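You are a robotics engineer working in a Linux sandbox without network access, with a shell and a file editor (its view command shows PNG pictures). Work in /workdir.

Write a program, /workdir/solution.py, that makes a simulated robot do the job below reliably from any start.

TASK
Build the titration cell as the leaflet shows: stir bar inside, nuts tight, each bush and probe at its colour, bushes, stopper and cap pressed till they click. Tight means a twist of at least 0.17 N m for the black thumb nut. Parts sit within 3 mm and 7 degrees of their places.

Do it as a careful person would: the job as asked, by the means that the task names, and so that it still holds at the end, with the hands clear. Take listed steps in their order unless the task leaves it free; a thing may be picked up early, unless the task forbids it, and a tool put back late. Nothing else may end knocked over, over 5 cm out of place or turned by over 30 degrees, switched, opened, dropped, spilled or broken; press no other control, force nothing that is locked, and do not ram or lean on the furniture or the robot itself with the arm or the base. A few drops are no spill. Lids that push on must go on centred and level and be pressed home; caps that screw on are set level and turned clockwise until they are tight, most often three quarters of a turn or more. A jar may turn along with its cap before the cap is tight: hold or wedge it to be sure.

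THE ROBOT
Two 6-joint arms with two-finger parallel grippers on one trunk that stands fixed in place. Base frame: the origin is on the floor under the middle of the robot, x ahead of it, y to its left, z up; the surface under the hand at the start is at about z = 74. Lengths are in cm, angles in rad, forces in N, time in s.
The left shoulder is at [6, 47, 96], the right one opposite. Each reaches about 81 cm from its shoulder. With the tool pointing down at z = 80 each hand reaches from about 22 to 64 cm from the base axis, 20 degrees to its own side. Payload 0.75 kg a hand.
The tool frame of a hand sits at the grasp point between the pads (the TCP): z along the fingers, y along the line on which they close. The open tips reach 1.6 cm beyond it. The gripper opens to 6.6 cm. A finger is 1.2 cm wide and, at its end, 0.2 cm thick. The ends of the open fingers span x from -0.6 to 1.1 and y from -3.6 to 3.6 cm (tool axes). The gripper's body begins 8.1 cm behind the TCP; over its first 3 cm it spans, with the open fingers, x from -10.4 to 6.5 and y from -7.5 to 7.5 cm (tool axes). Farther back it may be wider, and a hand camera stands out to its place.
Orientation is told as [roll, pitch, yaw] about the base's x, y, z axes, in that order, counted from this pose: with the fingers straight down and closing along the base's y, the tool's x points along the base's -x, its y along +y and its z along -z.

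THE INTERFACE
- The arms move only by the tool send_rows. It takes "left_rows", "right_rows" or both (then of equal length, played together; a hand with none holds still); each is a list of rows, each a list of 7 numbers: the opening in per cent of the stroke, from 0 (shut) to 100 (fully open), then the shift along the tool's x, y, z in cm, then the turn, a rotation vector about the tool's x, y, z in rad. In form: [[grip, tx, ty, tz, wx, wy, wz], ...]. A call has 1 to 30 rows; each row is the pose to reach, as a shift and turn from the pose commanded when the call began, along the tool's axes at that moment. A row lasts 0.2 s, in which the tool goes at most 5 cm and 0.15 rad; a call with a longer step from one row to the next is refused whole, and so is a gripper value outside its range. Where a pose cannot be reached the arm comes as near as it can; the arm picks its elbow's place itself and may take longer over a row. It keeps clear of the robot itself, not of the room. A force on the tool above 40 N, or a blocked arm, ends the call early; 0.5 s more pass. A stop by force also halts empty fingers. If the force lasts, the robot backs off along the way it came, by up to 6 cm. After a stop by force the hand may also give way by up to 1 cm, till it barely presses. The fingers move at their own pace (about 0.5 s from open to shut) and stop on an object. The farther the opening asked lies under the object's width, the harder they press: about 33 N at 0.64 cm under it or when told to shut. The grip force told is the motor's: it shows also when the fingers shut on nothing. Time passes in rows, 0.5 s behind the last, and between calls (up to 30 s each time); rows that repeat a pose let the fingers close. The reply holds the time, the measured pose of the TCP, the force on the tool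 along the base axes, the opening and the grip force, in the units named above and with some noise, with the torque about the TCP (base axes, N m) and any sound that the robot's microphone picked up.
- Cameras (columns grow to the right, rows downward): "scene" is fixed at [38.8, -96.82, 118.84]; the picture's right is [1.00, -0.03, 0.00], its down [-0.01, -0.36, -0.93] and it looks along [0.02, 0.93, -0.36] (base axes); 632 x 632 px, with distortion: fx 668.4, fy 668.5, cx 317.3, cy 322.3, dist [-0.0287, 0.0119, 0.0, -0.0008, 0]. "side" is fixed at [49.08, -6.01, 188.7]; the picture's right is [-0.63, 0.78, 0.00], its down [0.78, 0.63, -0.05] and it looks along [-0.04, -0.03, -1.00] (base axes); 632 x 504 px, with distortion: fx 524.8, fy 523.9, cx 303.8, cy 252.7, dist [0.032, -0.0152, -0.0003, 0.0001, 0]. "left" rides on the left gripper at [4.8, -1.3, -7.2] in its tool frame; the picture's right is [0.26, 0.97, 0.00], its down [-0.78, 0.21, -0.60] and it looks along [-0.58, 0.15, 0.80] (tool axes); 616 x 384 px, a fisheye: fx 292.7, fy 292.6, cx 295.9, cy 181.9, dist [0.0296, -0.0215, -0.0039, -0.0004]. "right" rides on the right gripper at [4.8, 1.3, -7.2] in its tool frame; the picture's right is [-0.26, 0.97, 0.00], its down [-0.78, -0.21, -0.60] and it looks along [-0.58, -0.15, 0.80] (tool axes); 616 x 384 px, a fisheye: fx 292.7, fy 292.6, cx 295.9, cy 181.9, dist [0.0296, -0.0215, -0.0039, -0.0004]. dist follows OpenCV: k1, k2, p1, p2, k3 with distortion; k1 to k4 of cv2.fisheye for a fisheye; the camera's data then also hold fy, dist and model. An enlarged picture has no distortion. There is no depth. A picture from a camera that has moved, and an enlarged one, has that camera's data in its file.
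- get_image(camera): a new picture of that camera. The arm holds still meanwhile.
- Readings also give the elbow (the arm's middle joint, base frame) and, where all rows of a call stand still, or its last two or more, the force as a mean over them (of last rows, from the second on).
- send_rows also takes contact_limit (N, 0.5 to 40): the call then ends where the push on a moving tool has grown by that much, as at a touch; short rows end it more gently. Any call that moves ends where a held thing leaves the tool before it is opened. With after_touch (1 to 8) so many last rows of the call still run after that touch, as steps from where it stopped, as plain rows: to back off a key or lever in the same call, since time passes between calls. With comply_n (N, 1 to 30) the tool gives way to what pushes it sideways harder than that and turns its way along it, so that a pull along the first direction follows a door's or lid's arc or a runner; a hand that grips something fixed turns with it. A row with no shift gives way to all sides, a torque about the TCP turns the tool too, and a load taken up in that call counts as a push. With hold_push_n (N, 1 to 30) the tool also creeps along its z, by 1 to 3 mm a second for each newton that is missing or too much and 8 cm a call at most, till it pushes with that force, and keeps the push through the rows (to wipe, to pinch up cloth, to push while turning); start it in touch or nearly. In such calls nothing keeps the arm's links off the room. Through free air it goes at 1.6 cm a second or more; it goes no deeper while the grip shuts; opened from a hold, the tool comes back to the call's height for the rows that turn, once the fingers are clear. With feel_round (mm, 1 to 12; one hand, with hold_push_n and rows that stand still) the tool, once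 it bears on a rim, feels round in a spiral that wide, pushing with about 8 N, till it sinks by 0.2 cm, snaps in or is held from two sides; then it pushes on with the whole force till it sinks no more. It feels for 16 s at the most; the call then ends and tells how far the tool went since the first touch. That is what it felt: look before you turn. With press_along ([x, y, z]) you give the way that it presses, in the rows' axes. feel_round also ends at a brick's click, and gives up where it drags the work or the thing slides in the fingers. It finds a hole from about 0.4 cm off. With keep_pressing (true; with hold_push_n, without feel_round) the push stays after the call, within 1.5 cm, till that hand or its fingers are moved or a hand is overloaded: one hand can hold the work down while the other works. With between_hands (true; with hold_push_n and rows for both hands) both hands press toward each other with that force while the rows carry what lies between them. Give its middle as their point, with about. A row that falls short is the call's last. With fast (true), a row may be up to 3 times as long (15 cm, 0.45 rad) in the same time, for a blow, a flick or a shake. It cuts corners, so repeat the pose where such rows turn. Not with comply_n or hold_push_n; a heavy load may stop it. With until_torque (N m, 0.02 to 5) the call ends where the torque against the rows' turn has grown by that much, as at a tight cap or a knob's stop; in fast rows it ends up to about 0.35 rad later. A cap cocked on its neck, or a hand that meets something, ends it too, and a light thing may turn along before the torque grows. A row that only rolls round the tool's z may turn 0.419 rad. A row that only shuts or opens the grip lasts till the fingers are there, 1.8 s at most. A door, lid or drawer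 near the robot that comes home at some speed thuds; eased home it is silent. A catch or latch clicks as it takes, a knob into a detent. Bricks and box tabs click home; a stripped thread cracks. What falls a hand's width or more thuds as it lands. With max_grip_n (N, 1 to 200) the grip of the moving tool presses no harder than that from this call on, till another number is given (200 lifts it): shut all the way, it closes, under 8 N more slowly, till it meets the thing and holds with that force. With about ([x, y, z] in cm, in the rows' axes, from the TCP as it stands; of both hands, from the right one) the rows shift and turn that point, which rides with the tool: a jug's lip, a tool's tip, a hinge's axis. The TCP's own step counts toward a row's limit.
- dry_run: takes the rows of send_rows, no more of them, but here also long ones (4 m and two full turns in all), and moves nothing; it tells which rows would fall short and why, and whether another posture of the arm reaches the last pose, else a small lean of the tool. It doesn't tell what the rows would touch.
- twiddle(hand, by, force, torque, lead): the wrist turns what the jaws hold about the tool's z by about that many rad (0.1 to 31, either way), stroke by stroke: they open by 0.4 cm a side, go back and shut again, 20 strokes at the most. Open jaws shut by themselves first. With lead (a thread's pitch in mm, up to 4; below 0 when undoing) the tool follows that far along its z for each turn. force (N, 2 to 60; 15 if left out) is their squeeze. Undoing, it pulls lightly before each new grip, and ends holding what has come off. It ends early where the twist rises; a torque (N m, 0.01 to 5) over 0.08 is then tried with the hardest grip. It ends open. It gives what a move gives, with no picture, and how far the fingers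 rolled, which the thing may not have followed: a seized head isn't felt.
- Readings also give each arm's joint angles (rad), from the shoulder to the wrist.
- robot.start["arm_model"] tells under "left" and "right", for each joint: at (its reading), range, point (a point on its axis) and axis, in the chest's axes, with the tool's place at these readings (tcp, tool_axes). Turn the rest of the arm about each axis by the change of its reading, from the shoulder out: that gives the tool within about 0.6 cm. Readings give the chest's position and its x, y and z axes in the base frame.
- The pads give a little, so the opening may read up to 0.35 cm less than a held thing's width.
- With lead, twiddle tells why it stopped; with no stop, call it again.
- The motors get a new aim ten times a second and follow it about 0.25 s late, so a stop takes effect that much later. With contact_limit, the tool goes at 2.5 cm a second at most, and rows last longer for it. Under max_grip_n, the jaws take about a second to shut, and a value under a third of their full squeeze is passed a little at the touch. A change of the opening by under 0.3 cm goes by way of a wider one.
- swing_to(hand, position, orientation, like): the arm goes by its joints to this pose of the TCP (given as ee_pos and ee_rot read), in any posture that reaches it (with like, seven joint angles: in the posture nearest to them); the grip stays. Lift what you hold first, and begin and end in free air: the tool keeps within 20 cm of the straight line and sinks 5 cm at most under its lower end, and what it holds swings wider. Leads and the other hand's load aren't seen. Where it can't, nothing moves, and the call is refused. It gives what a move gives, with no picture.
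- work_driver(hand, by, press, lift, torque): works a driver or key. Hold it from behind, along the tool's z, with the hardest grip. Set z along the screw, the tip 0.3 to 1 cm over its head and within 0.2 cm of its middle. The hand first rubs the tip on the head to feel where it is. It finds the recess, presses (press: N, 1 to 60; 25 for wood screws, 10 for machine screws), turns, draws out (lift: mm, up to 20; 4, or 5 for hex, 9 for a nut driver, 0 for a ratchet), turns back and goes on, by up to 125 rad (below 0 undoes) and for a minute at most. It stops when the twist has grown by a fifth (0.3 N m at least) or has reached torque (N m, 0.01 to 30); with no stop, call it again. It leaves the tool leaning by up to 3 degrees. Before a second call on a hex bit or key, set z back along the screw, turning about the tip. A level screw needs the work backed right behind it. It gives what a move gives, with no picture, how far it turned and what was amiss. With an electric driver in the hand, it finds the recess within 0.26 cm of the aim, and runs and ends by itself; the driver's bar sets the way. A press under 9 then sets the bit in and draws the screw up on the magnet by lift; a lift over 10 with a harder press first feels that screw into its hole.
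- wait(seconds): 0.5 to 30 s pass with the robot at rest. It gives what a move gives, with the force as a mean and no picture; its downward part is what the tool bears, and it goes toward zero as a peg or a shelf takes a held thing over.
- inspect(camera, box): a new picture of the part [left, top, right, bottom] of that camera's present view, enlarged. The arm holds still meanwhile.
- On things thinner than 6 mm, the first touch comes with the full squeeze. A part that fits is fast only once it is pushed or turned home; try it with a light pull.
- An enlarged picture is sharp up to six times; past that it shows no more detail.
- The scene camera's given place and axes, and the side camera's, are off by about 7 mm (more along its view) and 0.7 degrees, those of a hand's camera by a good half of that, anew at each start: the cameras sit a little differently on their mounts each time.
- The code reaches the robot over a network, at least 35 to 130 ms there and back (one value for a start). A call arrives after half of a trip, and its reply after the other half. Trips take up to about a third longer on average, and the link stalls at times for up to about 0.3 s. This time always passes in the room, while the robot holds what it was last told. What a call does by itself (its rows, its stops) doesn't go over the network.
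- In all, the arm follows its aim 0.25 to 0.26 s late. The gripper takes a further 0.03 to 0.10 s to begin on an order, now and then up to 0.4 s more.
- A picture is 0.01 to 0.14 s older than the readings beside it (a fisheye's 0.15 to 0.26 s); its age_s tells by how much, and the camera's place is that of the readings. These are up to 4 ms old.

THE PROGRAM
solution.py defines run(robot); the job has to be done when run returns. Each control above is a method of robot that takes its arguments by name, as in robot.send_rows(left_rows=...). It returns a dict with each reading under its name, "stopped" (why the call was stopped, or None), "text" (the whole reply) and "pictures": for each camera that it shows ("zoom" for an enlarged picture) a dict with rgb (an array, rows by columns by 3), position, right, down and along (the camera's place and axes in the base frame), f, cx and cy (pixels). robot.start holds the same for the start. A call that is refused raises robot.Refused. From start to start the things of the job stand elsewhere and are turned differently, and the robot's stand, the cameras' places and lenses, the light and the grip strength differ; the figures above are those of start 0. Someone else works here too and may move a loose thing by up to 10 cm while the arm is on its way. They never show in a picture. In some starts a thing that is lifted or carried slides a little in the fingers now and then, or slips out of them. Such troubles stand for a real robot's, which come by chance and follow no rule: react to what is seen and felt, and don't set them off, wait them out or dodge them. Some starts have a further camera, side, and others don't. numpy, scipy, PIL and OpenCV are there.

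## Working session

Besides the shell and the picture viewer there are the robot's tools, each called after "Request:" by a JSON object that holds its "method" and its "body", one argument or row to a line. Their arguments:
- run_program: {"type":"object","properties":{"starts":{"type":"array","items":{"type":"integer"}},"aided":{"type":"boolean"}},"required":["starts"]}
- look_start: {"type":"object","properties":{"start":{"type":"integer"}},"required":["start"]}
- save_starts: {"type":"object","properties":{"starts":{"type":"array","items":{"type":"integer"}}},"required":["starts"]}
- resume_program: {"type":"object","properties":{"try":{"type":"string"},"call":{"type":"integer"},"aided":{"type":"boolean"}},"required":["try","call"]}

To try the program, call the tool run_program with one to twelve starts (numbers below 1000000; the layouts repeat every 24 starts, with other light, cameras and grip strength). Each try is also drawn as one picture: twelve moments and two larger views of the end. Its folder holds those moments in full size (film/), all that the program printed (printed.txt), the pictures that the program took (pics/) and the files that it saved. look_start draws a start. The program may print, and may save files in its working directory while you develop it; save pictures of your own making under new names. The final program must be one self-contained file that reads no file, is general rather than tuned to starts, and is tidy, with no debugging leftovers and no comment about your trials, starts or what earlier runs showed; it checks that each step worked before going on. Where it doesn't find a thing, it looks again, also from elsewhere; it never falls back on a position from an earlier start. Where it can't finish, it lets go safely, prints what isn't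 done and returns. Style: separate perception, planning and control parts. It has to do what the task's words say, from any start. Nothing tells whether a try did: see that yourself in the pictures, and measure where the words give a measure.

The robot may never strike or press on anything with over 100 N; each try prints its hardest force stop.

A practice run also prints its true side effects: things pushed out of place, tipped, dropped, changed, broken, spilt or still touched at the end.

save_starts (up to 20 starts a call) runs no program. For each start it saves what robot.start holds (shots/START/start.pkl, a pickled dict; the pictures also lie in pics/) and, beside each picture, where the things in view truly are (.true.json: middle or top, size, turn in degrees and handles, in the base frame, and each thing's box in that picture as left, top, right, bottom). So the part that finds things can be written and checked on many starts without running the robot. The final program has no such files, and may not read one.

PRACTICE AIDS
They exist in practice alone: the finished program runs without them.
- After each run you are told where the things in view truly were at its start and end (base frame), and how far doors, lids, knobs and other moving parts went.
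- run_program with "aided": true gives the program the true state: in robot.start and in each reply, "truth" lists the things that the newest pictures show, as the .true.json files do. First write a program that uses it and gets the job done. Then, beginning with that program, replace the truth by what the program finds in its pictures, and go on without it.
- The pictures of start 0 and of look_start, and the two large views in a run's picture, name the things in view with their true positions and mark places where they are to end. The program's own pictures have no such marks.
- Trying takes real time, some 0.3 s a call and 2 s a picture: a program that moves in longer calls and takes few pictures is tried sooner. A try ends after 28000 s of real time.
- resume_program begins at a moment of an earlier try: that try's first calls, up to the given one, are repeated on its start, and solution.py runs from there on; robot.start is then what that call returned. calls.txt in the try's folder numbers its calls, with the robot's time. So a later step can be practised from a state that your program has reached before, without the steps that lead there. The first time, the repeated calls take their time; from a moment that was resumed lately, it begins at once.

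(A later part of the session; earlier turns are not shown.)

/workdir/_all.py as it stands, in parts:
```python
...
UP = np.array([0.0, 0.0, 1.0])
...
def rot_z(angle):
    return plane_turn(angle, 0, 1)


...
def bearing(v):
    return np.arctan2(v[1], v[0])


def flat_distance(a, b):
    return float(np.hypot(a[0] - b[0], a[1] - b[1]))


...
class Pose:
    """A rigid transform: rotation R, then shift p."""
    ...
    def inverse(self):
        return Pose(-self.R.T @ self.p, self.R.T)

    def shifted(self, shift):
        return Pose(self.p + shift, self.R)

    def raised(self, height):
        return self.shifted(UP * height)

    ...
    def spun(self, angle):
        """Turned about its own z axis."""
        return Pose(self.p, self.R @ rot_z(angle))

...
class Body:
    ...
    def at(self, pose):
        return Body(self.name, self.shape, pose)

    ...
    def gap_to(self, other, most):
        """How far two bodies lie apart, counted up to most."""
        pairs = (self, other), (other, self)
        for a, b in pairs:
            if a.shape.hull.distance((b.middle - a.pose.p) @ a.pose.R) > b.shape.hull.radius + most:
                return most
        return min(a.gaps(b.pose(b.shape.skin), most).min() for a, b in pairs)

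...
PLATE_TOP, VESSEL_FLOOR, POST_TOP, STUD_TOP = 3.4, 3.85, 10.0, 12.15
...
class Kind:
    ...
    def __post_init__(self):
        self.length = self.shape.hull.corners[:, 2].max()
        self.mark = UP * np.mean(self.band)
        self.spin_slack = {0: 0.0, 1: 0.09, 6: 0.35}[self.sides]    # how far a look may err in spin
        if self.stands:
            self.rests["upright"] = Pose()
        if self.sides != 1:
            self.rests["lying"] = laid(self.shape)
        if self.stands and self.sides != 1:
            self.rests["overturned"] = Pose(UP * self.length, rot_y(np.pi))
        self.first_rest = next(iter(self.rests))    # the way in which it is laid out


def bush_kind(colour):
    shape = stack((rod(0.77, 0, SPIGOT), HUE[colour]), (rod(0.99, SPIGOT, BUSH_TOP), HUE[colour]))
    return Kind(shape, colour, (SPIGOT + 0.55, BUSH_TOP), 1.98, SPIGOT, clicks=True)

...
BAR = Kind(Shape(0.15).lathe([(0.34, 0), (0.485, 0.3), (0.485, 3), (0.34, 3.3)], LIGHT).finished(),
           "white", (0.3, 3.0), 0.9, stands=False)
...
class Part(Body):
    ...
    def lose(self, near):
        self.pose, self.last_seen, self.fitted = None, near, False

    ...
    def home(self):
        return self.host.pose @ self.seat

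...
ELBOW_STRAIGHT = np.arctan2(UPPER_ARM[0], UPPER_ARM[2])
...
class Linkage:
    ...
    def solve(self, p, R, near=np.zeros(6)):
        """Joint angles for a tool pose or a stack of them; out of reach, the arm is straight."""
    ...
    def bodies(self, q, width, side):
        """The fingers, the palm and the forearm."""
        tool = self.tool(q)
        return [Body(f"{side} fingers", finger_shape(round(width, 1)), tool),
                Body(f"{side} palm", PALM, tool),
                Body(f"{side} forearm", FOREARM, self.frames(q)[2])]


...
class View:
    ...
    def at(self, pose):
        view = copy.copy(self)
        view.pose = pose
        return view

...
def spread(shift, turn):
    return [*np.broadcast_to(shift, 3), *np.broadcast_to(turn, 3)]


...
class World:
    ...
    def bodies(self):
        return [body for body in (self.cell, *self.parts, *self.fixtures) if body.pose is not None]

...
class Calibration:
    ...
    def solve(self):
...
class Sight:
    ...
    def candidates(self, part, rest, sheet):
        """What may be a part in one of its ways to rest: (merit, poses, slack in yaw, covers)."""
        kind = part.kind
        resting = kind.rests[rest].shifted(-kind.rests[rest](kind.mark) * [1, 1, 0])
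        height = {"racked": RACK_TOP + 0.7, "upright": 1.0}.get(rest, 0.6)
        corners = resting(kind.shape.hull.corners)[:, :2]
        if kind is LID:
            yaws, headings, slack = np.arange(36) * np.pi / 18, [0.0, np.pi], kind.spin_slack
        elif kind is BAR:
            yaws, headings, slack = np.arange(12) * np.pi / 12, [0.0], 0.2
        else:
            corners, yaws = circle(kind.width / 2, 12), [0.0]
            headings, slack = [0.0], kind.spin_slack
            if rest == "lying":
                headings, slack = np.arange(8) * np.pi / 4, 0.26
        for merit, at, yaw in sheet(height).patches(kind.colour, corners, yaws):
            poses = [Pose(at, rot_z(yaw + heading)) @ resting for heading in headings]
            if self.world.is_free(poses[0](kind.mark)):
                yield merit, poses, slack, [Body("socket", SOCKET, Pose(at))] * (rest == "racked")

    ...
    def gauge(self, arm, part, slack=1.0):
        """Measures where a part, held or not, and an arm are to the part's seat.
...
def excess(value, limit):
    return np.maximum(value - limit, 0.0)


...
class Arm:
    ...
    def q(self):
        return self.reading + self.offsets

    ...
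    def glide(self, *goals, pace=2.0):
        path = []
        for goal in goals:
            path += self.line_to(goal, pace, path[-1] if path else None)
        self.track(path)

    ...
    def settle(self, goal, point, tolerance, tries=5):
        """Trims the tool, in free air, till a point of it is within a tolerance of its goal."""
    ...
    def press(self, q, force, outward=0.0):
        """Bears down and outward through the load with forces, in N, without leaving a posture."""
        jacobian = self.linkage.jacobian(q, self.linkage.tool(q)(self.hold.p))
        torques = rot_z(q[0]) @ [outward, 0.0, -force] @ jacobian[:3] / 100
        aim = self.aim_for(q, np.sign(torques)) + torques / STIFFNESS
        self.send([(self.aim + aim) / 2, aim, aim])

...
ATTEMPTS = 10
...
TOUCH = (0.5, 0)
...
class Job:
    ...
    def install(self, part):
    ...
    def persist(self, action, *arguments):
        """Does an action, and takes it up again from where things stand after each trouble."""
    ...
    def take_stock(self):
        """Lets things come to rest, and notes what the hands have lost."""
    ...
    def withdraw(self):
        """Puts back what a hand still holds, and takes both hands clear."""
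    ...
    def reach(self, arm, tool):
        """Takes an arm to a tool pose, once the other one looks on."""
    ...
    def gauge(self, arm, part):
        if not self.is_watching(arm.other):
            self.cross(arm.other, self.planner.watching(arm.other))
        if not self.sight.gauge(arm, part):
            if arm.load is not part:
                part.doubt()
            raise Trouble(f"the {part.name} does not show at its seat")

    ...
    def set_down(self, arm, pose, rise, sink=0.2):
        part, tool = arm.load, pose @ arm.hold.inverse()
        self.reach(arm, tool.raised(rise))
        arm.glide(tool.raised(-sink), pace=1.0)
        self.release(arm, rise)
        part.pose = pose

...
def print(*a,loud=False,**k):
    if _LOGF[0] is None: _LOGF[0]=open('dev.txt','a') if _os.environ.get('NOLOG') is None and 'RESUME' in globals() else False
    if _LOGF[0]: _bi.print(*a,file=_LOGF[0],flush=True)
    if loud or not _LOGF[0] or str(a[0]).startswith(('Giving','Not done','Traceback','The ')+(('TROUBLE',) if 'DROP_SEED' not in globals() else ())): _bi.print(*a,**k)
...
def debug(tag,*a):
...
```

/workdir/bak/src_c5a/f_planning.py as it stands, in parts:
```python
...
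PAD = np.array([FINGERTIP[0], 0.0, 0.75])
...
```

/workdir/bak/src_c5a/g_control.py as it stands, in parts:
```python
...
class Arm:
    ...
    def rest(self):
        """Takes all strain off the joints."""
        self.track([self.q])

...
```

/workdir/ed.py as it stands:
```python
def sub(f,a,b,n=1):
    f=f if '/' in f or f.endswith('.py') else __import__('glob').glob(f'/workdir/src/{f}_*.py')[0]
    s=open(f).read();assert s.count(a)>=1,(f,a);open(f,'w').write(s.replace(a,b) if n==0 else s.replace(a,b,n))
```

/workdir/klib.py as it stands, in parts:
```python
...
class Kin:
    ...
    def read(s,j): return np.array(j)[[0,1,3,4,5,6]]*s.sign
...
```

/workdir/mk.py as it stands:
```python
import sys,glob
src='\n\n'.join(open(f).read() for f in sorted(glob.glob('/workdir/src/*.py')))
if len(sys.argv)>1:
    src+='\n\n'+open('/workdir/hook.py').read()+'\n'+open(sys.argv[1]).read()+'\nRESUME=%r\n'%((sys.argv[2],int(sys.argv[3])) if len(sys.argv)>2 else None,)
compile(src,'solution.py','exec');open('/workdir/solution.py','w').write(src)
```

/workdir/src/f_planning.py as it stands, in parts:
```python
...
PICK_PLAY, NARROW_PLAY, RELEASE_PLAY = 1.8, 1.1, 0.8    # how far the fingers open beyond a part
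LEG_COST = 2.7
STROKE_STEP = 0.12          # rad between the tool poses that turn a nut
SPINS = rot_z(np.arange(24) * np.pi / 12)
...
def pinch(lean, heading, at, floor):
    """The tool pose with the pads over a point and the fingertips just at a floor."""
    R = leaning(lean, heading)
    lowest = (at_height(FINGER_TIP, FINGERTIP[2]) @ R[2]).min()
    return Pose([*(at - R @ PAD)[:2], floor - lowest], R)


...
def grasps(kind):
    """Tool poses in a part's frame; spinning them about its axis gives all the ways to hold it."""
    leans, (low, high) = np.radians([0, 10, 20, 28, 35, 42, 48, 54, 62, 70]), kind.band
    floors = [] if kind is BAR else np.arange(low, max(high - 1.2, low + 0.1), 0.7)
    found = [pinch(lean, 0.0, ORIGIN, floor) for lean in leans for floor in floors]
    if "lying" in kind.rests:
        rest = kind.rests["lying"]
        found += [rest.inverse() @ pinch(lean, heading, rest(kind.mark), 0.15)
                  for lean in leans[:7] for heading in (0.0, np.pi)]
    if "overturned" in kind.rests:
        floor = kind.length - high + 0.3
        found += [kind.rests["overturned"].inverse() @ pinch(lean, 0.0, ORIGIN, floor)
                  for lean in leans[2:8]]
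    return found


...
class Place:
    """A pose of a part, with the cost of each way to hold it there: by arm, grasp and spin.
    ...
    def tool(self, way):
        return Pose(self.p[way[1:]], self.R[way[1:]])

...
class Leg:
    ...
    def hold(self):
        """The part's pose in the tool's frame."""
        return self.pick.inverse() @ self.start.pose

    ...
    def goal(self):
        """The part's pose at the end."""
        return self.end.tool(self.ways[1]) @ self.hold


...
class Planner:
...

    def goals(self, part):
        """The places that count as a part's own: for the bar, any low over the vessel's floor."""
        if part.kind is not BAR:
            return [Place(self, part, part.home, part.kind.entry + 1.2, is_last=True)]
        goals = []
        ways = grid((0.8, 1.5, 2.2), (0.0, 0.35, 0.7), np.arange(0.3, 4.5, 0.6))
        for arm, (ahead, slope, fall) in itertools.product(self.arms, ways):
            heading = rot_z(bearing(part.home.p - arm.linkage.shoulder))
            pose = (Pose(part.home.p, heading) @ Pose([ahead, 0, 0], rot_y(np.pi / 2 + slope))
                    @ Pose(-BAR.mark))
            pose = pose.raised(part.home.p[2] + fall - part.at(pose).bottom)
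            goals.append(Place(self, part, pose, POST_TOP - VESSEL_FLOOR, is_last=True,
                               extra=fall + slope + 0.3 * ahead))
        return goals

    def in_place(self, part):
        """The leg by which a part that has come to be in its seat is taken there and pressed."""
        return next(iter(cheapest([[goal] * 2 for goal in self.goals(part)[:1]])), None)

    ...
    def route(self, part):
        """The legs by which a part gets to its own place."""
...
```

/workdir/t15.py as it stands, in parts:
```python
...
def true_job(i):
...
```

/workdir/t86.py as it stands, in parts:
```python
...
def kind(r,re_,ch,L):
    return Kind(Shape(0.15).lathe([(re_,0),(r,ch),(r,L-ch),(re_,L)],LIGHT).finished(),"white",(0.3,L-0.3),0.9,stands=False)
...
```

```bash
cd /workdir; cp bak/solution_final_037.py solution.py; grep "^R" runs/042_start243/dev.txt | sort -s -k2,6 | awk '{k=$3" off"$4" grip"$5; a[k]=a[k]" | "$15" "$16" "$18"°"; h[k]=h[k]" "$9","$10} END{for(k in a) print k, a[k], "   held", h[k]}' | sort
```

```text
0.6 off0 grip0  | moved 0.00 yaw° | moved 0.00 yaw° | moved 0.00 yaw° | moved 0.14 yaw° | moved 0.00 yaw°    held  0.1,0.3 0.1,0.3 0.2,0.3 -0.1,0.3 0.3,0.3
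0.6 off0 grip3  | moved 0.06 yaw° | moved -0.06 yaw° | moved 0.06 yaw° | moved -0.08 yaw° | moved -0.06 yaw°    held  0.3,0.2 0.2,0.5 0.1,0.3 0.3,0.2 -0.1,0.3
0.6 off0.9 grip0  | moved 0.00 yaw° | moved 0.00 yaw° | moved 0.00 yaw° | moved 0.00 yaw° | moved 0.00 yaw°    held  0.1,0.4 0.1,0.4 0.1,0.4 0.1,0.4 0.2,0.2
0.6 off0.9 grip3  | moved 0.00 yaw° | moved 0.00 yaw° | moved 0.00 yaw° | moved -0.08 yaw° | moved -0.06 yaw°    held  0.2,0.2 0.2,0.2 0.2,0.2 0.0,0.2 0.2,0.3
1.5 off0 grip0  | moved 0.00 yaw° | moved 0.08 yaw° | moved 0.00 yaw° | moved 0.00 yaw° | moved 0.22 yaw°    held  0.0,0.2 0.1,0.4 0.2,0.2 0.2,0.2 0.1,0.2
1.5 off0 grip3  | moved 0.00 yaw° | moved -0.25 yaw° | moved -0.05 yaw° | moved 0.03 yaw° | moved 0.00 yaw°    held  0.2,0.2 0.3,0.3 0.1,0.3 0.2,0.3 0.2,0.3
1.5 off0.9 grip0  | moved 0.22 yaw° | moved -0.11 yaw° | moved -0.06 yaw° | moved -0.06 yaw° | moved -0.00 yaw°    held  0.0,0.2 0.2,0.2 0.2,0.3 0.1,0.3 0.2,0.2
1.5 off0.9 grip3  | moved 0.00 yaw° | moved 0.00 yaw° | moved 0.00 yaw° | moved 0.17 yaw° | moved 0.00 yaw°    held  0.2,0.2 0.1,0.3 0.3,0.3 0.3,0.4 0.1,0.3
2.5 off0 grip0  | moved 0.06 yaw° | moved 0.06 yaw° | moved -0.03 yaw° | moved 0.00 yaw° | moved 0.00 yaw°    held  0.2,0.2 0.3,0.2 0.2,0.3 0.1,0.2 0.2,0.3
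2.5 off0 grip3  | moved 0.14 yaw° | moved 0.00 yaw° | moved -0.36 yaw° | moved -0.19 yaw° | moved 0.30 yaw°    held  0.1,0.4 0.3,0.3 0.4,0.3 0.4,0.3 0.3,0.2
2.5 off0.9 grip0  | moved -0.30 yaw° | moved 0.08 yaw° | moved 0.28 yaw° | moved 0.00 yaw° | moved -0.22 yaw°    held  0.1,0.3 0.2,0.3 0.2,0.2 0.4,0.2 0.2,0.2
2.5 off0.9 grip3  | moved 0.00 yaw° | moved 0.00 yaw° | moved 0.41 yaw° | moved 0.00 yaw° | moved 0.00 yaw°    held  0.3,0.2 0.2,0.3 0.1,0.3 0.1,0.3 0.0,0.2
```

```bash
cd /workdir; grep "^R" runs/042_start243/dev.txt | sort -s -k2,6 | awk '{k=$3" off"$4" grip"$5; a[k]=a[k]" | "$16" "$17" "$19"°"; h[k]=h[k]" "$11} END{for(k in a) print k, a[k], "   ", h[k]}' | sort
```

```text
0.6 off0 grip0  | 0.00 0.00 0° | 0.00 0.00 0° | 0.00 0.00 0° | 0.14 0.03 0° | 0.00 0.00 0°      z0.8 z0.6 z0.6 z0.5 z0.5
0.6 off0 grip3  | 0.06 0.08 5° | -0.06 -0.08 -3° | 0.06 0.08 0° | -0.08 0.06 0° | -0.06 -0.08 0°      z0.5 z0.5 z0.6 z0.8 z0.5
0.6 off0.9 grip0  | 0.00 0.00 0° | 0.00 0.00 -1° | 0.00 0.00 0° | 0.00 0.00 0° | 0.00 0.00 0°      z0.5 z0.6 z0.6 z0.6 z0.6
0.6 off0.9 grip3  | 0.00 0.00 -1° | 0.00 0.00 0° | 0.00 0.00 0° | -0.08 0.06 4° | -0.06 -0.08 -1°      z0.8 z0.6 z0.8 z0.6 z0.6
1.5 off0 grip0  | 0.00 0.00 0° | 0.08 -0.06 0° | 0.00 0.00 0° | 0.00 0.00 0° | 0.22 -0.03 28°      z1.6 z1.5 z1.5 z1.5 z1.5
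1.5 off0 grip3  | 0.00 0.00 0° | -0.25 0.17 2° | -0.05 0.28 -1° | 0.03 -0.14 -29° | 0.00 0.00 0°      z1.5 z1.6 z1.6 z1.5 z1.5
1.5 off0.9 grip0  | 0.22 -0.03 0° | -0.11 0.19 -1° | -0.06 -0.08 0° | -0.06 -0.08 -5° | -0.00 -0.36 -3°      z1.6 z1.6 z1.6 z1.5 z1.5
1.5 off0.9 grip3  | 0.00 0.00 0° | 0.00 0.00 0° | 0.00 0.00 1° | 0.17 -0.11 1° | 0.00 0.00 0°      z1.6 z1.6 z1.6 z1.6 z1.6
2.5 off0 grip0  | 0.06 0.08 0° | 0.06 0.08 0° | -0.03 -0.22 -27° | 0.00 0.00 0° | 0.00 0.00 0°      z2.5 z2.5 z2.6 z2.5 z2.6
2.5 off0 grip3  | 0.14 0.03 0° | 0.00 0.00 0° | -0.36 0.00 -1° | -0.19 0.25 17° | 0.30 -0.81 -1°      z2.6 z2.5 z2.5 z2.5 z2.6
2.5 off0.9 grip0  | -0.30 0.09 0° | 0.08 -0.06 8° | 0.28 0.05 0° | 0.00 0.00 0° | -0.22 0.03 0°      z2.6 z2.5 z2.6 z2.5 z2.5
2.5 off0.9 grip3  | 0.00 0.00 0° | 0.00 0.00 -1° | 0.41 -0.28 2° | 0.00 0.00 0° | 0.00 0.00 0°      z2.5 z2.5 z2.6 z2.5 z2.5
```

```bash
cd /workdir; export OMP_NUM_THREADS=1; cat > t96.py <<'E'
# the bar's routes on all layouts
from t15 import *
for i in eval(sys.argv[1]):
    j=true_job(i);p=j.world.parts[0];t=time.time();legs=j.planner.route(p)
    if not legs: print(i,'NONE');continue
    l=legs[-1];b=p.at(l.goal);tool=l.goal@l.hold.inverse();q=l.arm.linkage.solve(tool.p,tool.R)
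    fingers=l.arm.linkage.bodies(q,BAR.width+RELEASE_PLAY,l.arm.side)
    print(i,j.world.cell.pose.p[:2],'+'.join(map(show,legs)),'cost %.1f'%sum(l.cost-LEG_COST for l in legs),'fall %.1f'%(b.bottom-p.home.p[2]),'off %.1f'%flat_distance(b.middle,p.home.p),'yaw %.0f'%(np.degrees(bearing(l.goal.axis))%180),'slope %.0f'%np.degrees(np.pi/2-l.goal.tilt),'grip %.1f'%(l.hold.inverse()(PAD)[2]-1.65),'bend %.2f'%(q[2]-ELBOW_STRAIGHT),'q',q[3:],'gap %.2f %.2f'%(fingers[0].gap_to(j.world.cell,2),fingers[1].gap_to(j.world.cell,3)),'%.0fs'%(time.time()-t),flush=True)
E
python3 t96.py "range(24)" | grep -v unseen > v/bar_old.txt &
sleep 4
python3 - <<'E'
from ed import sub
sub('f','''        rest = kind.rests["lying"]
        found += [rest.inverse() @ pinch(lean, heading, rest(kind.mark), 0.15)
                  for lean in leans[:7] for heading in (0.0, np.pi)]
''','''        rest = kind.rests["lying"]
        found += [rest.inverse() @ pinch(lean, heading, rest(kind.mark + UP * along), 0.15)
                  for along in ((0.0, -0.8, 0.8) if kind is BAR else (0.0,))
                  for lean in leans[:7] for heading in (0.0, np.pi)]
''')
s=open('src/f_planning.py').read()
a=s.index('    def goals(self, part):');b=s.index('    def in_place(self, part):')
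s=s[:a]+'''    def goals(self, part):
        """The places that count as a part's own.

        The bar is let go of as low over the vessel's floor as the fingers get: in the middle and
        in line with the studs, or else, if that is out of reach, in line with an arm.
        """
        if part.kind is not BAR:
            return [Place(self, part, part.home, part.kind.entry + 1.2, is_last=True)]
        ways = [(part.home.spun(np.pi / 2), 0.0)]
        for arm, ahead in itertools.product(self.arms, (0.0, 0.8, 1.6)):
            heading = rot_z(bearing(part.home.p - arm.linkage.shoulder))
            ways.append((Pose(part.home.p, heading) @ Pose([ahead, 0, 0]), ASKEW_COST + ahead))
        return [Place(self, part, (pose @ BAR.centred("lying")).raised(fall),
                      POST_TOP - VESSEL_FLOOR, is_last=True, extra=cost + 1.5 * fall)
                for pose, cost in ways for fall in np.arange(0.3, 4.8, 0.4)]

'''+s[b:]
s=s.replace("LEG_COST = 2.7\n","LEG_COST, ASKEW_COST = 2.7, 7.0\n")
open('src/f_planning.py','w').write(s)
sub('b','''        self.first_rest = next(iter(self.rests))    # the way in which it is laid out
''','''        self.first_rest = next(iter(self.rests))    # the way in which it is laid out

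    def centred(self, rest):
        """Its pose in a way to rest, with the middle of its band over the origin."""
        return self.rests[rest].shifted(-self.rests[rest](self.mark) * [1, 1, 0])
''')
sub('e','''        resting = kind.rests[rest].shifted(-kind.rests[rest](kind.mark) * [1, 1, 0])
''','''        resting = kind.centred(rest)
''')
E
python3 t96.py "range(24)" | grep -v unseen > v/bar_new.txt; wait; echo OLD; cat v/bar_old.txt; echo NEW; cat v/bar_new.txt
```

```text
OLD
0 [48.  0.] L20+R28 cost 3.5 fall 2.7 off 0.8 yaw 48 slope 0 grip 0.0 bend 0.90 q [ 0.    0.71 -0.  ] gap 0.57 2.04 6s
1 [58. -5.] L20+R35 cost 3.7 fall 2.7 off 0.8 yaw 39 slope -0 grip -0.0 bend 0.77 q [ 0.    0.62 -0.  ] gap 0.17 1.70 2s
2 [53. -5.] R28 cost 3.7 fall 2.7 off 0.8 yaw 42 slope 0 grip -0.0 bend 0.90 q [-0.    0.71  0.  ] gap 0.57 2.03 2s
3 [48. -5.] L35 cost 5.2 fall 2.7 off 0.8 yaw 129 slope 0 grip -0.0 bend 0.77 q [0.   0.62 0.  ] gap 0.19 1.57 3s
4 [53. -5.] L28+R28 cost 3.0 fall 2.7 off 0.8 yaw 42 slope 0 grip -0.0 bend 0.90 q [-0.    0.71  0.  ] gap 0.57 2.03 3s
5 [58.  0.] L42 cost 6.2 fall 3.3 off 0.8 yaw 138 slope -0 grip 0.0 bend 0.66 q [ 0.    0.54 -0.  ] gap 0.27 1.64 2s
6 [ 48. -10.] R10 cost 3.6 fall 2.1 off 0.8 yaw 126 slope 0 grip 0.0 bend 0.78 q [ 0.18  1.28 -1.61] gap 0.46 1.55 4s
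7 [48.  0.] L28 cost 2.8 fall 2.7 off 0.8 yaw 132 slope 0 grip 0.0 bend 0.90 q [-0.    0.71  0.  ] gap 0.57 2.03 3s
8 [ 48. -10.] R10 cost 2.4 fall 0.9 off 0.8 yaw 41 slope 0 grip -0.0 bend 0.96 q [-0.    0.99  0.  ] gap 0.31 1.71 4s
9 [53.  0.] R35+L35 cost 4.0 fall 2.7 off 0.8 yaw 135 slope 0 grip -0.0 bend 0.80 q [-0.    0.61  0.  ] gap 0.21 1.70 3s
10 [ 48. -10.] R0 cost 3.5 fall 0.9 off 0.8 yaw 126 slope 0 grip -0.0 bend 0.77 q [ 0.    1.26 -1.49] gap 0.29 1.33 4s
11 [ 48. -10.] R10 cost 1.7 fall 0.9 off 0.8 yaw 41 slope 0 grip 0.0 bend 0.96 q [-0.    0.99  0.  ] gap 0.31 1.71 1s
12 [53.  0.] L35 cost 4.1 fall 2.7 off 0.8 yaw 135 slope -0 grip 0.0 bend 0.80 q [ 0.    0.61 -0.  ] gap 0.21 1.70 2s
13 [48.  0.] L28 cost 3.0 fall 2.7 off 0.8 yaw 132 slope 0 grip -0.0 bend 0.90 q [ 0.    0.71 -0.  ] gap 0.57 2.03 4s
14 [ 53. -10.] R10 cost 3.7 fall 0.9 off 0.8 yaw 38 slope 0 grip 0.0 bend 0.64 q [-0.    1.15  0.  ] gap 0.44 1.78 4s
15 [48. 10.] L10 cost 1.6 fall 0.9 off 0.8 yaw 139 slope 0 grip -0.0 bend 0.96 q [ 0.    0.99 -0.  ] gap 0.31 1.71 1s
16 [ 53. -10.] L20+R20 cost 2.1 fall 1.5 off 0.8 yaw 38 slope 0 grip -0.0 bend 0.94 q [-0.    0.82  0.  ] gap 0.25 1.83 4s
17 [48. -5.] R28+R20 cost 3.2 fall 2.1 off 0.8 yaw 45 slope 0 grip -0.0 bend 0.97 q [ 0.    0.82 -0.  ] gap 0.56 2.17 6s
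18 [ 43. -10.] R28 cost 2.8 fall 0.9 off 0.8 yaw 45 slope -20 grip 0.0 bend 1.13 q [0.   0.95 0.  ] gap 0.51 2.21 6s
19 [ 48. -10.] R10 cost 2.1 fall 0.9 off 0.8 yaw 41 slope 0 grip 0.0 bend 0.96 q [ 0.    0.99 -0.  ] gap 0.32 1.71 1s
20 [53. -5.] L20+R28 cost 2.8 fall 2.7 off 0.8 yaw 42 slope 0 grip -0.0 bend 0.90 q [-0.    0.71 -0.  ] gap 0.57 2.03 3s
21 [48.  0.] L28 cost 3.5 fall 2.7 off 0.8 yaw 132 slope 0 grip -0.0 bend 0.90 q [ 0.    0.71 -0.  ] gap 0.57 2.03 3s
22 [48.  0.] L42 cost 3.2 fall 1.5 off 0.8 yaw 132 slope -20 grip -0.0 bend 0.71 q [-0.   0.9  0. ] gap 0.37 1.64 4s
23 [43.  0.] L10 cost 4.4 fall 0.9 off 0.8 yaw 128 slope 0 grip 0.0 bend 0.64 q [ 0.    1.15 -0.  ] gap 0.37 1.66 5s
NEW
0 [48.  0.] L28 cost 6.5 fall 3.1 off 0.0 yaw 90 slope 0 grip 0.8 bend 0.78 q [-0.44  0.97  1.05] gap 0.30 0.76 12s
1 [58. -5.] L20+R42 cost 11.7 fall 4.3 off 0.0 yaw 90 slope -0 grip -0.8 bend 0.47 q [ 0.72  1.11 -1.32] gap 0.45 0.77 4s
2 [53. -5.] R28 cost 7.3 fall 3.1 off 0.0 yaw 90 slope 0 grip -0.8 bend 0.70 q [ 0.46  1.06 -1.16] gap 0.30 0.73 6s
3 [48. -5.] L20+R10 cost 4.1 fall 1.5 off 0.0 yaw 90 slope 0 grip -0.8 bend 0.71 q [ 0.14  1.19 -0.88] gap 0.18 0.84 5s
4 [53. -5.] L28+R28 cost 6.7 fall 3.1 off 0.0 yaw 90 slope 0 grip -0.8 bend 0.70 q [ 0.46  1.06 -1.16] gap 0.30 0.73 6s
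5 [58.  0.] L42 cost 14.4 fall 3.5 off 0.0 yaw 138 slope -0 grip 0.0 bend 0.73 q [-0.    0.51 -0.  ] gap 0.23 2.04 5s
6 [ 48. -10.] R0 cost 4.2 fall 1.1 off 0.0 yaw 90 slope 0 grip -0.0 bend 0.79 q [-0.    1.26  2.29] gap 0.29 1.53 4s
7 [48.  0.] R28 cost 6.4 fall 3.1 off 0.0 yaw 90 slope 0 grip -0.8 bend 0.78 q [ 0.44  0.97 -1.05] gap 0.30 0.73 10s
8 [ 48. -10.] R10 cost 3.1 fall 0.7 off 0.0 yaw 90 slope 0 grip 0.8 bend 0.90 q [ 0.15  1.08 -0.95] gap 0.22 0.84 4s
9 [53.  0.] R35+L42 cost 9.3 fall 4.3 off 0.0 yaw 90 slope -0 grip 0.8 bend 0.66 q [-0.74  0.96  1.3 ] gap 0.45 0.77 10s
10 [ 48. -10.] R0 cost 3.9 fall 1.1 off 0.0 yaw 90 slope 0 grip -0.0 bend 0.79 q [-0.    1.26  2.29] gap 0.29 1.53 4s
11 [ 48. -10.] R10 cost 2.6 fall 0.7 off 0.0 yaw 90 slope 0 grip 0.8 bend 0.90 q [ 0.15  1.09 -0.95] gap 0.22 0.84 4s
12 [53.  0.] L42 cost 9.5 fall 4.3 off 0.0 yaw 90 slope 0 grip 0.8 bend 0.66 q [-0.74  0.96  1.3 ] gap 0.45 0.77 8s
13 [48.  0.] L28+R28 cost 6.3 fall 3.1 off 0.0 yaw 90 slope 0 grip -0.8 bend 0.78 q [ 0.44  0.97 -1.05] gap 0.30 0.73 11s
14 [ 53. -10.] R10 cost 6.0 fall 0.7 off 0.0 yaw 90 slope 0 grip 0.8 bend 0.53 q [ 0.15  1.27 -0.97] gap 0.22 0.84 3s
15 [48. 10.] L10 cost 3.0 fall 0.7 off 0.0 yaw 90 slope 0 grip -0.8 bend 0.90 q [-0.15  1.09  0.95] gap 0.22 0.84 4s
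16 [ 53. -10.] L20+R10 cost 5.0 fall 1.5 off 0.0 yaw 90 slope 0 grip -0.8 bend 0.63 q [ 0.15  1.24 -1.  ] gap 0.18 0.84 3s
17 [48. -5.] R28+R10 cost 5.5 fall 0.7 off 0.0 yaw 90 slope 0 grip 0.8 bend 0.60 q [ 0.13  1.22 -0.85] gap 0.22 0.84 6s
18 [ 43. -10.] R10 cost 3.9 fall 0.7 off 0.0 yaw 90 slope 0 grip -0.8 bend 0.92 q [-0.12  1.31  2.43] gap 0.22 0.84 7s
19 [ 48. -10.] R10 cost 3.0 fall 0.7 off 0.0 yaw 90 slope 0 grip 0.8 bend 0.90 q [ 0.15  1.08 -0.95] gap 0.22 0.84 5s
20 [53. -5.] L20+R28 cost 6.6 fall 3.1 off 0.0 yaw 90 slope 0 grip -0.8 bend 0.70 q [ 0.46  1.06 -1.16] gap 0.30 0.73 7s
21 [48.  0.] L28 cost 6.4 fall 3.1 off 0.0 yaw 90 slope 0 grip 0.8 bend 0.78 q [-0.44  0.97  1.05] gap 0.30 0.76 10s
22 [48.  0.] L20+R28 cost 6.5 fall 3.1 off 0.0 yaw 90 slope 0 grip -0.8 bend 0.78 q [ 0.44  0.97 -1.05] gap 0.30 0.73 9s
23 [43.  0.] L10 cost 4.7 fall 1.5 off 0.0 yaw 90 slope 0 grip 0.8 bend 0.70 q [-0.12  1.17  0.75] gap 0.18 0.84 6s
```

```bash
cd /workdir; export OMP_NUM_THREADS=1; python3 - <<'E'
from ed import sub
sub('f','''        ways = [(part.home.spun(np.pi / 2), 0.0)]
''','''        ways = [(part.home.spun(np.pi / 2), 0.0)]
''')
sub('f',"for fall in np.arange(0.3, 4.8, 0.4)]","for fall in np.arange(0.3, LONGEST_FALL, 0.4)]")
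sub('f',"LEG_COST, ASKEW_COST = 2.7, 7.0\n","LONGEST_FALL = 3.6          # of the stir bar, where the fingers get no deeper into the vessel\nLEG_COST, ASKEW_COST = 2.7, 7.0\n")
sub('f',"itertools.product(self.arms, (0.0, 0.8, 1.6))","itertools.product(self.arms, (0.0, 0.8, 1.6, 2.2))")
sub('h','''        """Lets go of the load without pulling at it, and rises."""
        part = arm.load
        arm.press(arm.q, *TOUCH)
        part.pose, arm.load''','''        """Lets go of a load that rests on something, without pulling at it."""
        arm.press(arm.q, *TOUCH)
        self.let_go(arm, rise)

    def let_go(self, arm, rise):
        part = arm.load
        part.pose, arm.load''')
sub('h',"def set_down(self, arm, pose, rise, sink=0.2):","def set_down(self, arm, pose, rise):")
sub('h',"arm.glide(tool.raised(-sink), pace=1.0)","arm.glide(tool.raised(-0.2), pace=1.0)")
sub('h','''        if not leg.end.is_last:
            self.set_down(arm, leg.goal, leg.end.rise)
        elif part.kind is BAR:
            self.set_down(arm, leg.goal, leg.end.rise, sink=0.0)
            part.lose(part.home.p)
        else:
            self.reach(arm, (leg.goal @ arm.hold.inverse()).raised(leg.end.rise))
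            self.gauge(arm, part)
''','''        if not leg.end.is_last:
            self.set_down(arm, leg.goal, leg.end.rise)
            return
        tool = leg.goal @ arm.hold.inverse()
        self.reach(arm, tool.raised(leg.end.rise))
        if part.kind is BAR:
            arm.glide(tool, pace=1.0)
            arm.settle(tool, PAD, spread((0.08, 0.08, 0.2), 0.02))
            self.let_go(arm, leg.end.rise)
            part.lose(part.home.p)
        else:
            self.gauge(arm, part)
''')
sub('e',"0.35, 0.5, 0.55, 0.66, 0.72, 0.9","0.35, 0.5, 0.55, 0.6, 0.72, 0.9")
sub('h','''                debug("say", "TROUBLE", trouble)
                self.take_stock()
                patience -= ATTEMPTS / 2 if isinstance(trouble, Loss) else 1
                if patience <= 0:
                    raise
''','''                debug("say", "TROUBLE", trouble)
                self.take_stock()
                patience -= ATTEMPTS / 2 if isinstance(trouble, Loss) else 1
                if patience <= 0:
                    raise
                print(f"Trying again: {trouble}")
''')
E
python3 t96.py "[1,5,9,12]" | grep -v unseen
cat > x/baronly.py <<'E'
PICS=False;SAVE_GAUGE=False
def main(job):
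    job.persist(job.explore);bar=job.world.parts[0];job.install(bar)
    b=bar.at(bar.pose);print('SEEN',b.middle-bar.home.p,np.degrees(bearing(bar.pose.axis))%180,'cell',job.world.cell.pose.p,np.degrees(job.world.cell.pose.yaw))
    job.withdraw()
E
python3 mk.py x/baronly.py
```

```text
1 [58. -5.] L20+R35 cost 12.0 fall 2.7 off 0.0 yaw 39 slope -0 grip 0.8 bend 0.77 q [ 0.    0.62 -0.  ] gap 0.17 1.70 8s
5 [58.  0.] L42 cost 14.4 fall 3.5 off 0.0 yaw 138 slope -0 grip 0.0 bend 0.73 q [-0.    0.51 -0.  ] gap 0.23 2.04 5s
9 [53.  0.] R35+L35 cost 11.8 fall 3.1 off 0.0 yaw 135 slope 0 grip -0.0 bend 0.87 q [-0.    0.58  0.  ] gap 0.28 2.10 9s
12 [53.  0.] L35 cost 12.1 fall 3.1 off 0.0 yaw 135 slope -0 grip 0.0 bend 0.87 q [-0.    0.58 -0.  ] gap 0.28 2.10 9s
```

```bash
cd /workdir; export OMP_NUM_THREADS=1; python3 - <<'E'
from ed import sub
sub('f',"LONGEST_FALL = 3.6          # of the stir bar, where the fingers get no deeper into the vessel\n","")
sub('f',"np.arange(0.3, LONGEST_FALL, 0.4)","np.arange(0.3, 4.8, 0.4)")
sub('f',"extra=cost + 1.5 * fall)","extra=cost + fall + 0.4 * fall ** 2)")
sub('f',"LEG_COST, ASKEW_COST = 2.7, 7.0","LEG_COST, ASKEW_COST = 2.7, 6.0")
E
(python3 t96.py "range(12)" | grep -v unseen > v/b1.txt &  python3 t96.py "range(12,24)" | grep -v unseen > v/b2.txt; wait); cat v/b1.txt v/b2.txt | cut -c1-150; python3 mk.py x/baronly.py
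```

```text
0 [48.  0.] L20 cost 8.3 fall 2.3 off 0.0 yaw 90 slope 0 grip 0.8 bend 0.60 q [-0.28  1.12  0.91] gap 0.14 0.68 14s
1 [58. -5.] L20+R35 cost 12.5 fall 2.7 off 0.0 yaw 39 slope -0 grip 0.8 bend 0.77 q [ 0.    0.62 -0.  ] gap 0.17 1.70 5s
2 [53. -5.] R28 cost 9.6 fall 3.1 off 0.0 yaw 90 slope 0 grip -0.8 bend 0.70 q [ 0.46  1.06 -1.16] gap 0.30 0.73 6s
3 [48. -5.] L20+R10 cost 4.4 fall 0.7 off 0.0 yaw 90 slope 0 grip 0.8 bend 0.60 q [ 0.13  1.22 -0.85] gap 0.22 0.84 6s
4 [53. -5.] L28+R20 cost 9.0 fall 2.3 off 0.0 yaw 90 slope 0 grip -0.8 bend 0.53 q [ 0.3   1.19 -1.02] gap 0.14 0.68 7s
5 [58.  0.] L42 cost 16.5 fall 3.1 off 0.0 yaw 138 slope -0 grip 0.8 bend 0.66 q [ 0.    0.54 -0.  ] gap 0.07 1.55 5s
6 [ 48. -10.] R0 cost 4.2 fall 1.1 off 0.0 yaw 90 slope 0 grip -0.0 bend 0.79 q [-0.    1.26  2.29] gap 0.29 1.53 8s
7 [48.  0.] R20 cost 8.2 fall 2.3 off 0.0 yaw 90 slope 0 grip -0.8 bend 0.60 q [ 0.28  1.12 -0.91] gap 0.14 0.68 12s
8 [ 48. -10.] R10 cost 3.0 fall 0.7 off 0.0 yaw 90 slope 0 grip 0.8 bend 0.90 q [ 0.15  1.08 -0.95] gap 0.22 0.84 7s
9 [53.  0.] R35+R28 cost 12.5 fall 2.3 off 0.0 yaw 45 slope 0 grip -0.0 bend 0.67 q [ 0.    0.81 -0.  ] gap 0.17 2.03 9s
10 [ 48. -10.] R0 cost 3.8 fall 1.1 off 0.0 yaw 90 slope 0 grip -0.0 bend 0.79 q [-0.    1.26  2.29] gap 0.29 1.53 6s
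11 [ 48. -10.] R10 cost 2.5 fall 0.7 off 0.0 yaw 90 slope 0 grip 0.8 bend 0.90 q [ 0.15  1.09 -0.95] gap 0.22 0.84 7s
12 [53.  0.] L28 cost 12.6 fall 2.3 off 0.0 yaw 135 slope 0 grip -0.0 bend 0.67 q [ 0.    0.81 -0.  ] gap 0.17 2.03 13s
13 [48.  0.] L20 cost 10.4 fall 1.9 off 0.0 yaw 132 slope 0 grip -0.0 bend 0.74 q [ 0.    0.93 -0.  ] gap 0.18 2.13 11s
14 [ 53. -10.] R10 cost 5.9 fall 0.7 off 0.0 yaw 90 slope 0 grip 0.8 bend 0.53 q [ 0.15  1.27 -0.97] gap 0.22 0.84 4s
15 [48. 10.] L10 cost 2.8 fall 0.7 off 0.0 yaw 90 slope 0 grip -0.8 bend 0.90 q [-0.15  1.09  0.95] gap 0.22 0.84 7s
16 [ 53. -10.] L20+R10 cost 5.1 fall 1.5 off 0.0 yaw 90 slope 0 grip -0.8 bend 0.63 q [ 0.15  1.24 -1.  ] gap 0.18 0.84 4s
17 [48. -5.] R28+R10 cost 5.4 fall 0.7 off 0.0 yaw 90 slope 0 grip 0.8 bend 0.60 q [ 0.13  1.22 -0.85] gap 0.22 0.84 7s
18 [ 43. -10.] R10 cost 3.8 fall 0.7 off 0.0 yaw 90 slope 0 grip -0.8 bend 0.92 q [-0.12  1.31  2.43] gap 0.22 0.84 9s
19 [ 48. -10.] R10 cost 2.9 fall 0.7 off 0.0 yaw 90 slope 0 grip 0.8 bend 0.90 q [ 0.15  1.08 -0.95] gap 0.22 0.84 7s
20 [53. -5.] L20+R28 cost 8.9 fall 3.1 off 0.0 yaw 90 slope 0 grip -0.8 bend 0.70 q [ 0.46  1.06 -1.16] gap 0.30 0.73 7s
21 [48.  0.] L20 cost 8.1 fall 2.3 off 0.0 yaw 90 slope 0 grip 0.8 bend 0.60 q [-0.28  1.12  0.91] gap 0.14 0.68 10s
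22 [48.  0.] L20 cost 10.0 fall 1.9 off 0.0 yaw 132 slope 0 grip 0.0 bend 0.74 q [ 0.    0.93 -0.  ] gap 0.18 2.13 10s
23 [43.  0.] L10 cost 4.8 fall 1.5 off 0.0 yaw 90 slope 0 grip 0.8 bend 0.70 q [-0.12  1.17  0.75] gap 0.18 0.84 9s
```

```bash
cd /workdir; export OMP_NUM_THREADS=1; python3 - <<'E'
from ed import sub
sub('f','''        return [Place(self, part, (pose @ BAR.centred("lying")).raised(fall),
                      POST_TOP - VESSEL_FLOOR, is_last=True, extra=cost + fall + 0.4 * fall ** 2)
''','''        return [Place(self, part, (pose @ BAR.centred("lying")).raised(fall),
                      POST_TOP - VESSEL_FLOOR, is_last=True,
                      extra=cost + 1.3 * fall + 5.0 * excess(fall, 3.5))
''')
sub('f',"LEG_COST, ASKEW_COST = 2.7, 6.0","LEG_COST, ASKEW_COST = 2.7, 6.5")
E
(python3 t96.py "[0,1,2,3,5,9]" | grep -v unseen > v/b1.txt &  python3 t96.py "[12,13,14,16,22,23]" | grep -v unseen > v/b2.txt; wait); cat v/b1.txt v/b2.txt | cut -c1-150; python3 mk.py x/baronly.py
```

```text
0 [48.  0.] L28 cost 5.9 fall 3.1 off 0.0 yaw 90 slope 0 grip 0.8 bend 0.78 q [-0.44  0.97  1.05] gap 0.30 0.76 14s
1 [58. -5.] L20+R35 cost 10.9 fall 2.7 off 0.0 yaw 39 slope -0 grip 0.8 bend 0.77 q [ 0.    0.62 -0.  ] gap 0.17 1.70 5s
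2 [53. -5.] R28 cost 6.7 fall 3.1 off 0.0 yaw 90 slope 0 grip -0.8 bend 0.70 q [ 0.46  1.06 -1.16] gap 0.30 0.73 6s
3 [48. -5.] L20+R10 cost 3.8 fall 1.5 off 0.0 yaw 90 slope 0 grip -0.8 bend 0.71 q [ 0.14  1.19 -0.88] gap 0.18 0.84 6s
5 [58.  0.] L42 cost 13.2 fall 3.5 off 0.0 yaw 138 slope -0 grip 0.0 bend 0.73 q [-0.    0.51 -0.  ] gap 0.23 2.04 5s
9 [53.  0.] R35+L35 cost 10.7 fall 3.1 off 0.0 yaw 135 slope 0 grip -0.0 bend 0.87 q [-0.    0.58  0.  ] gap 0.28 2.10 9s
12 [53.  0.] L35 cost 11.0 fall 3.1 off 0.0 yaw 135 slope -0 grip 0.0 bend 0.87 q [-0.    0.58 -0.  ] gap 0.28 2.10 11s
13 [48.  0.] L28+R28 cost 5.7 fall 3.1 off 0.0 yaw 90 slope 0 grip -0.8 bend 0.78 q [ 0.44  0.97 -1.05] gap 0.30 0.73 10s
14 [ 53. -10.] R10 cost 5.8 fall 1.5 off 0.0 yaw 90 slope 0 grip -0.8 bend 0.63 q [ 0.15  1.24 -1.  ] gap 0.18 0.84 4s
16 [ 53. -10.] L20+R20 cost 4.6 fall 2.7 off 0.0 yaw 90 slope 0 grip -0.8 bend 0.81 q [ 0.33  1.09 -1.14] gap 0.34 1.04 4s
22 [48.  0.] L20+R28 cost 5.8 fall 3.1 off 0.0 yaw 90 slope 0 grip -0.8 bend 0.78 q [ 0.44  0.97 -1.05] gap 0.30 0.73 10s
23 [43.  0.] L10 cost 4.4 fall 1.5 off 0.0 yaw 90 slope 0 grip 0.8 bend 0.70 q [-0.12  1.17  0.75] gap 0.18 0.84 9s
```

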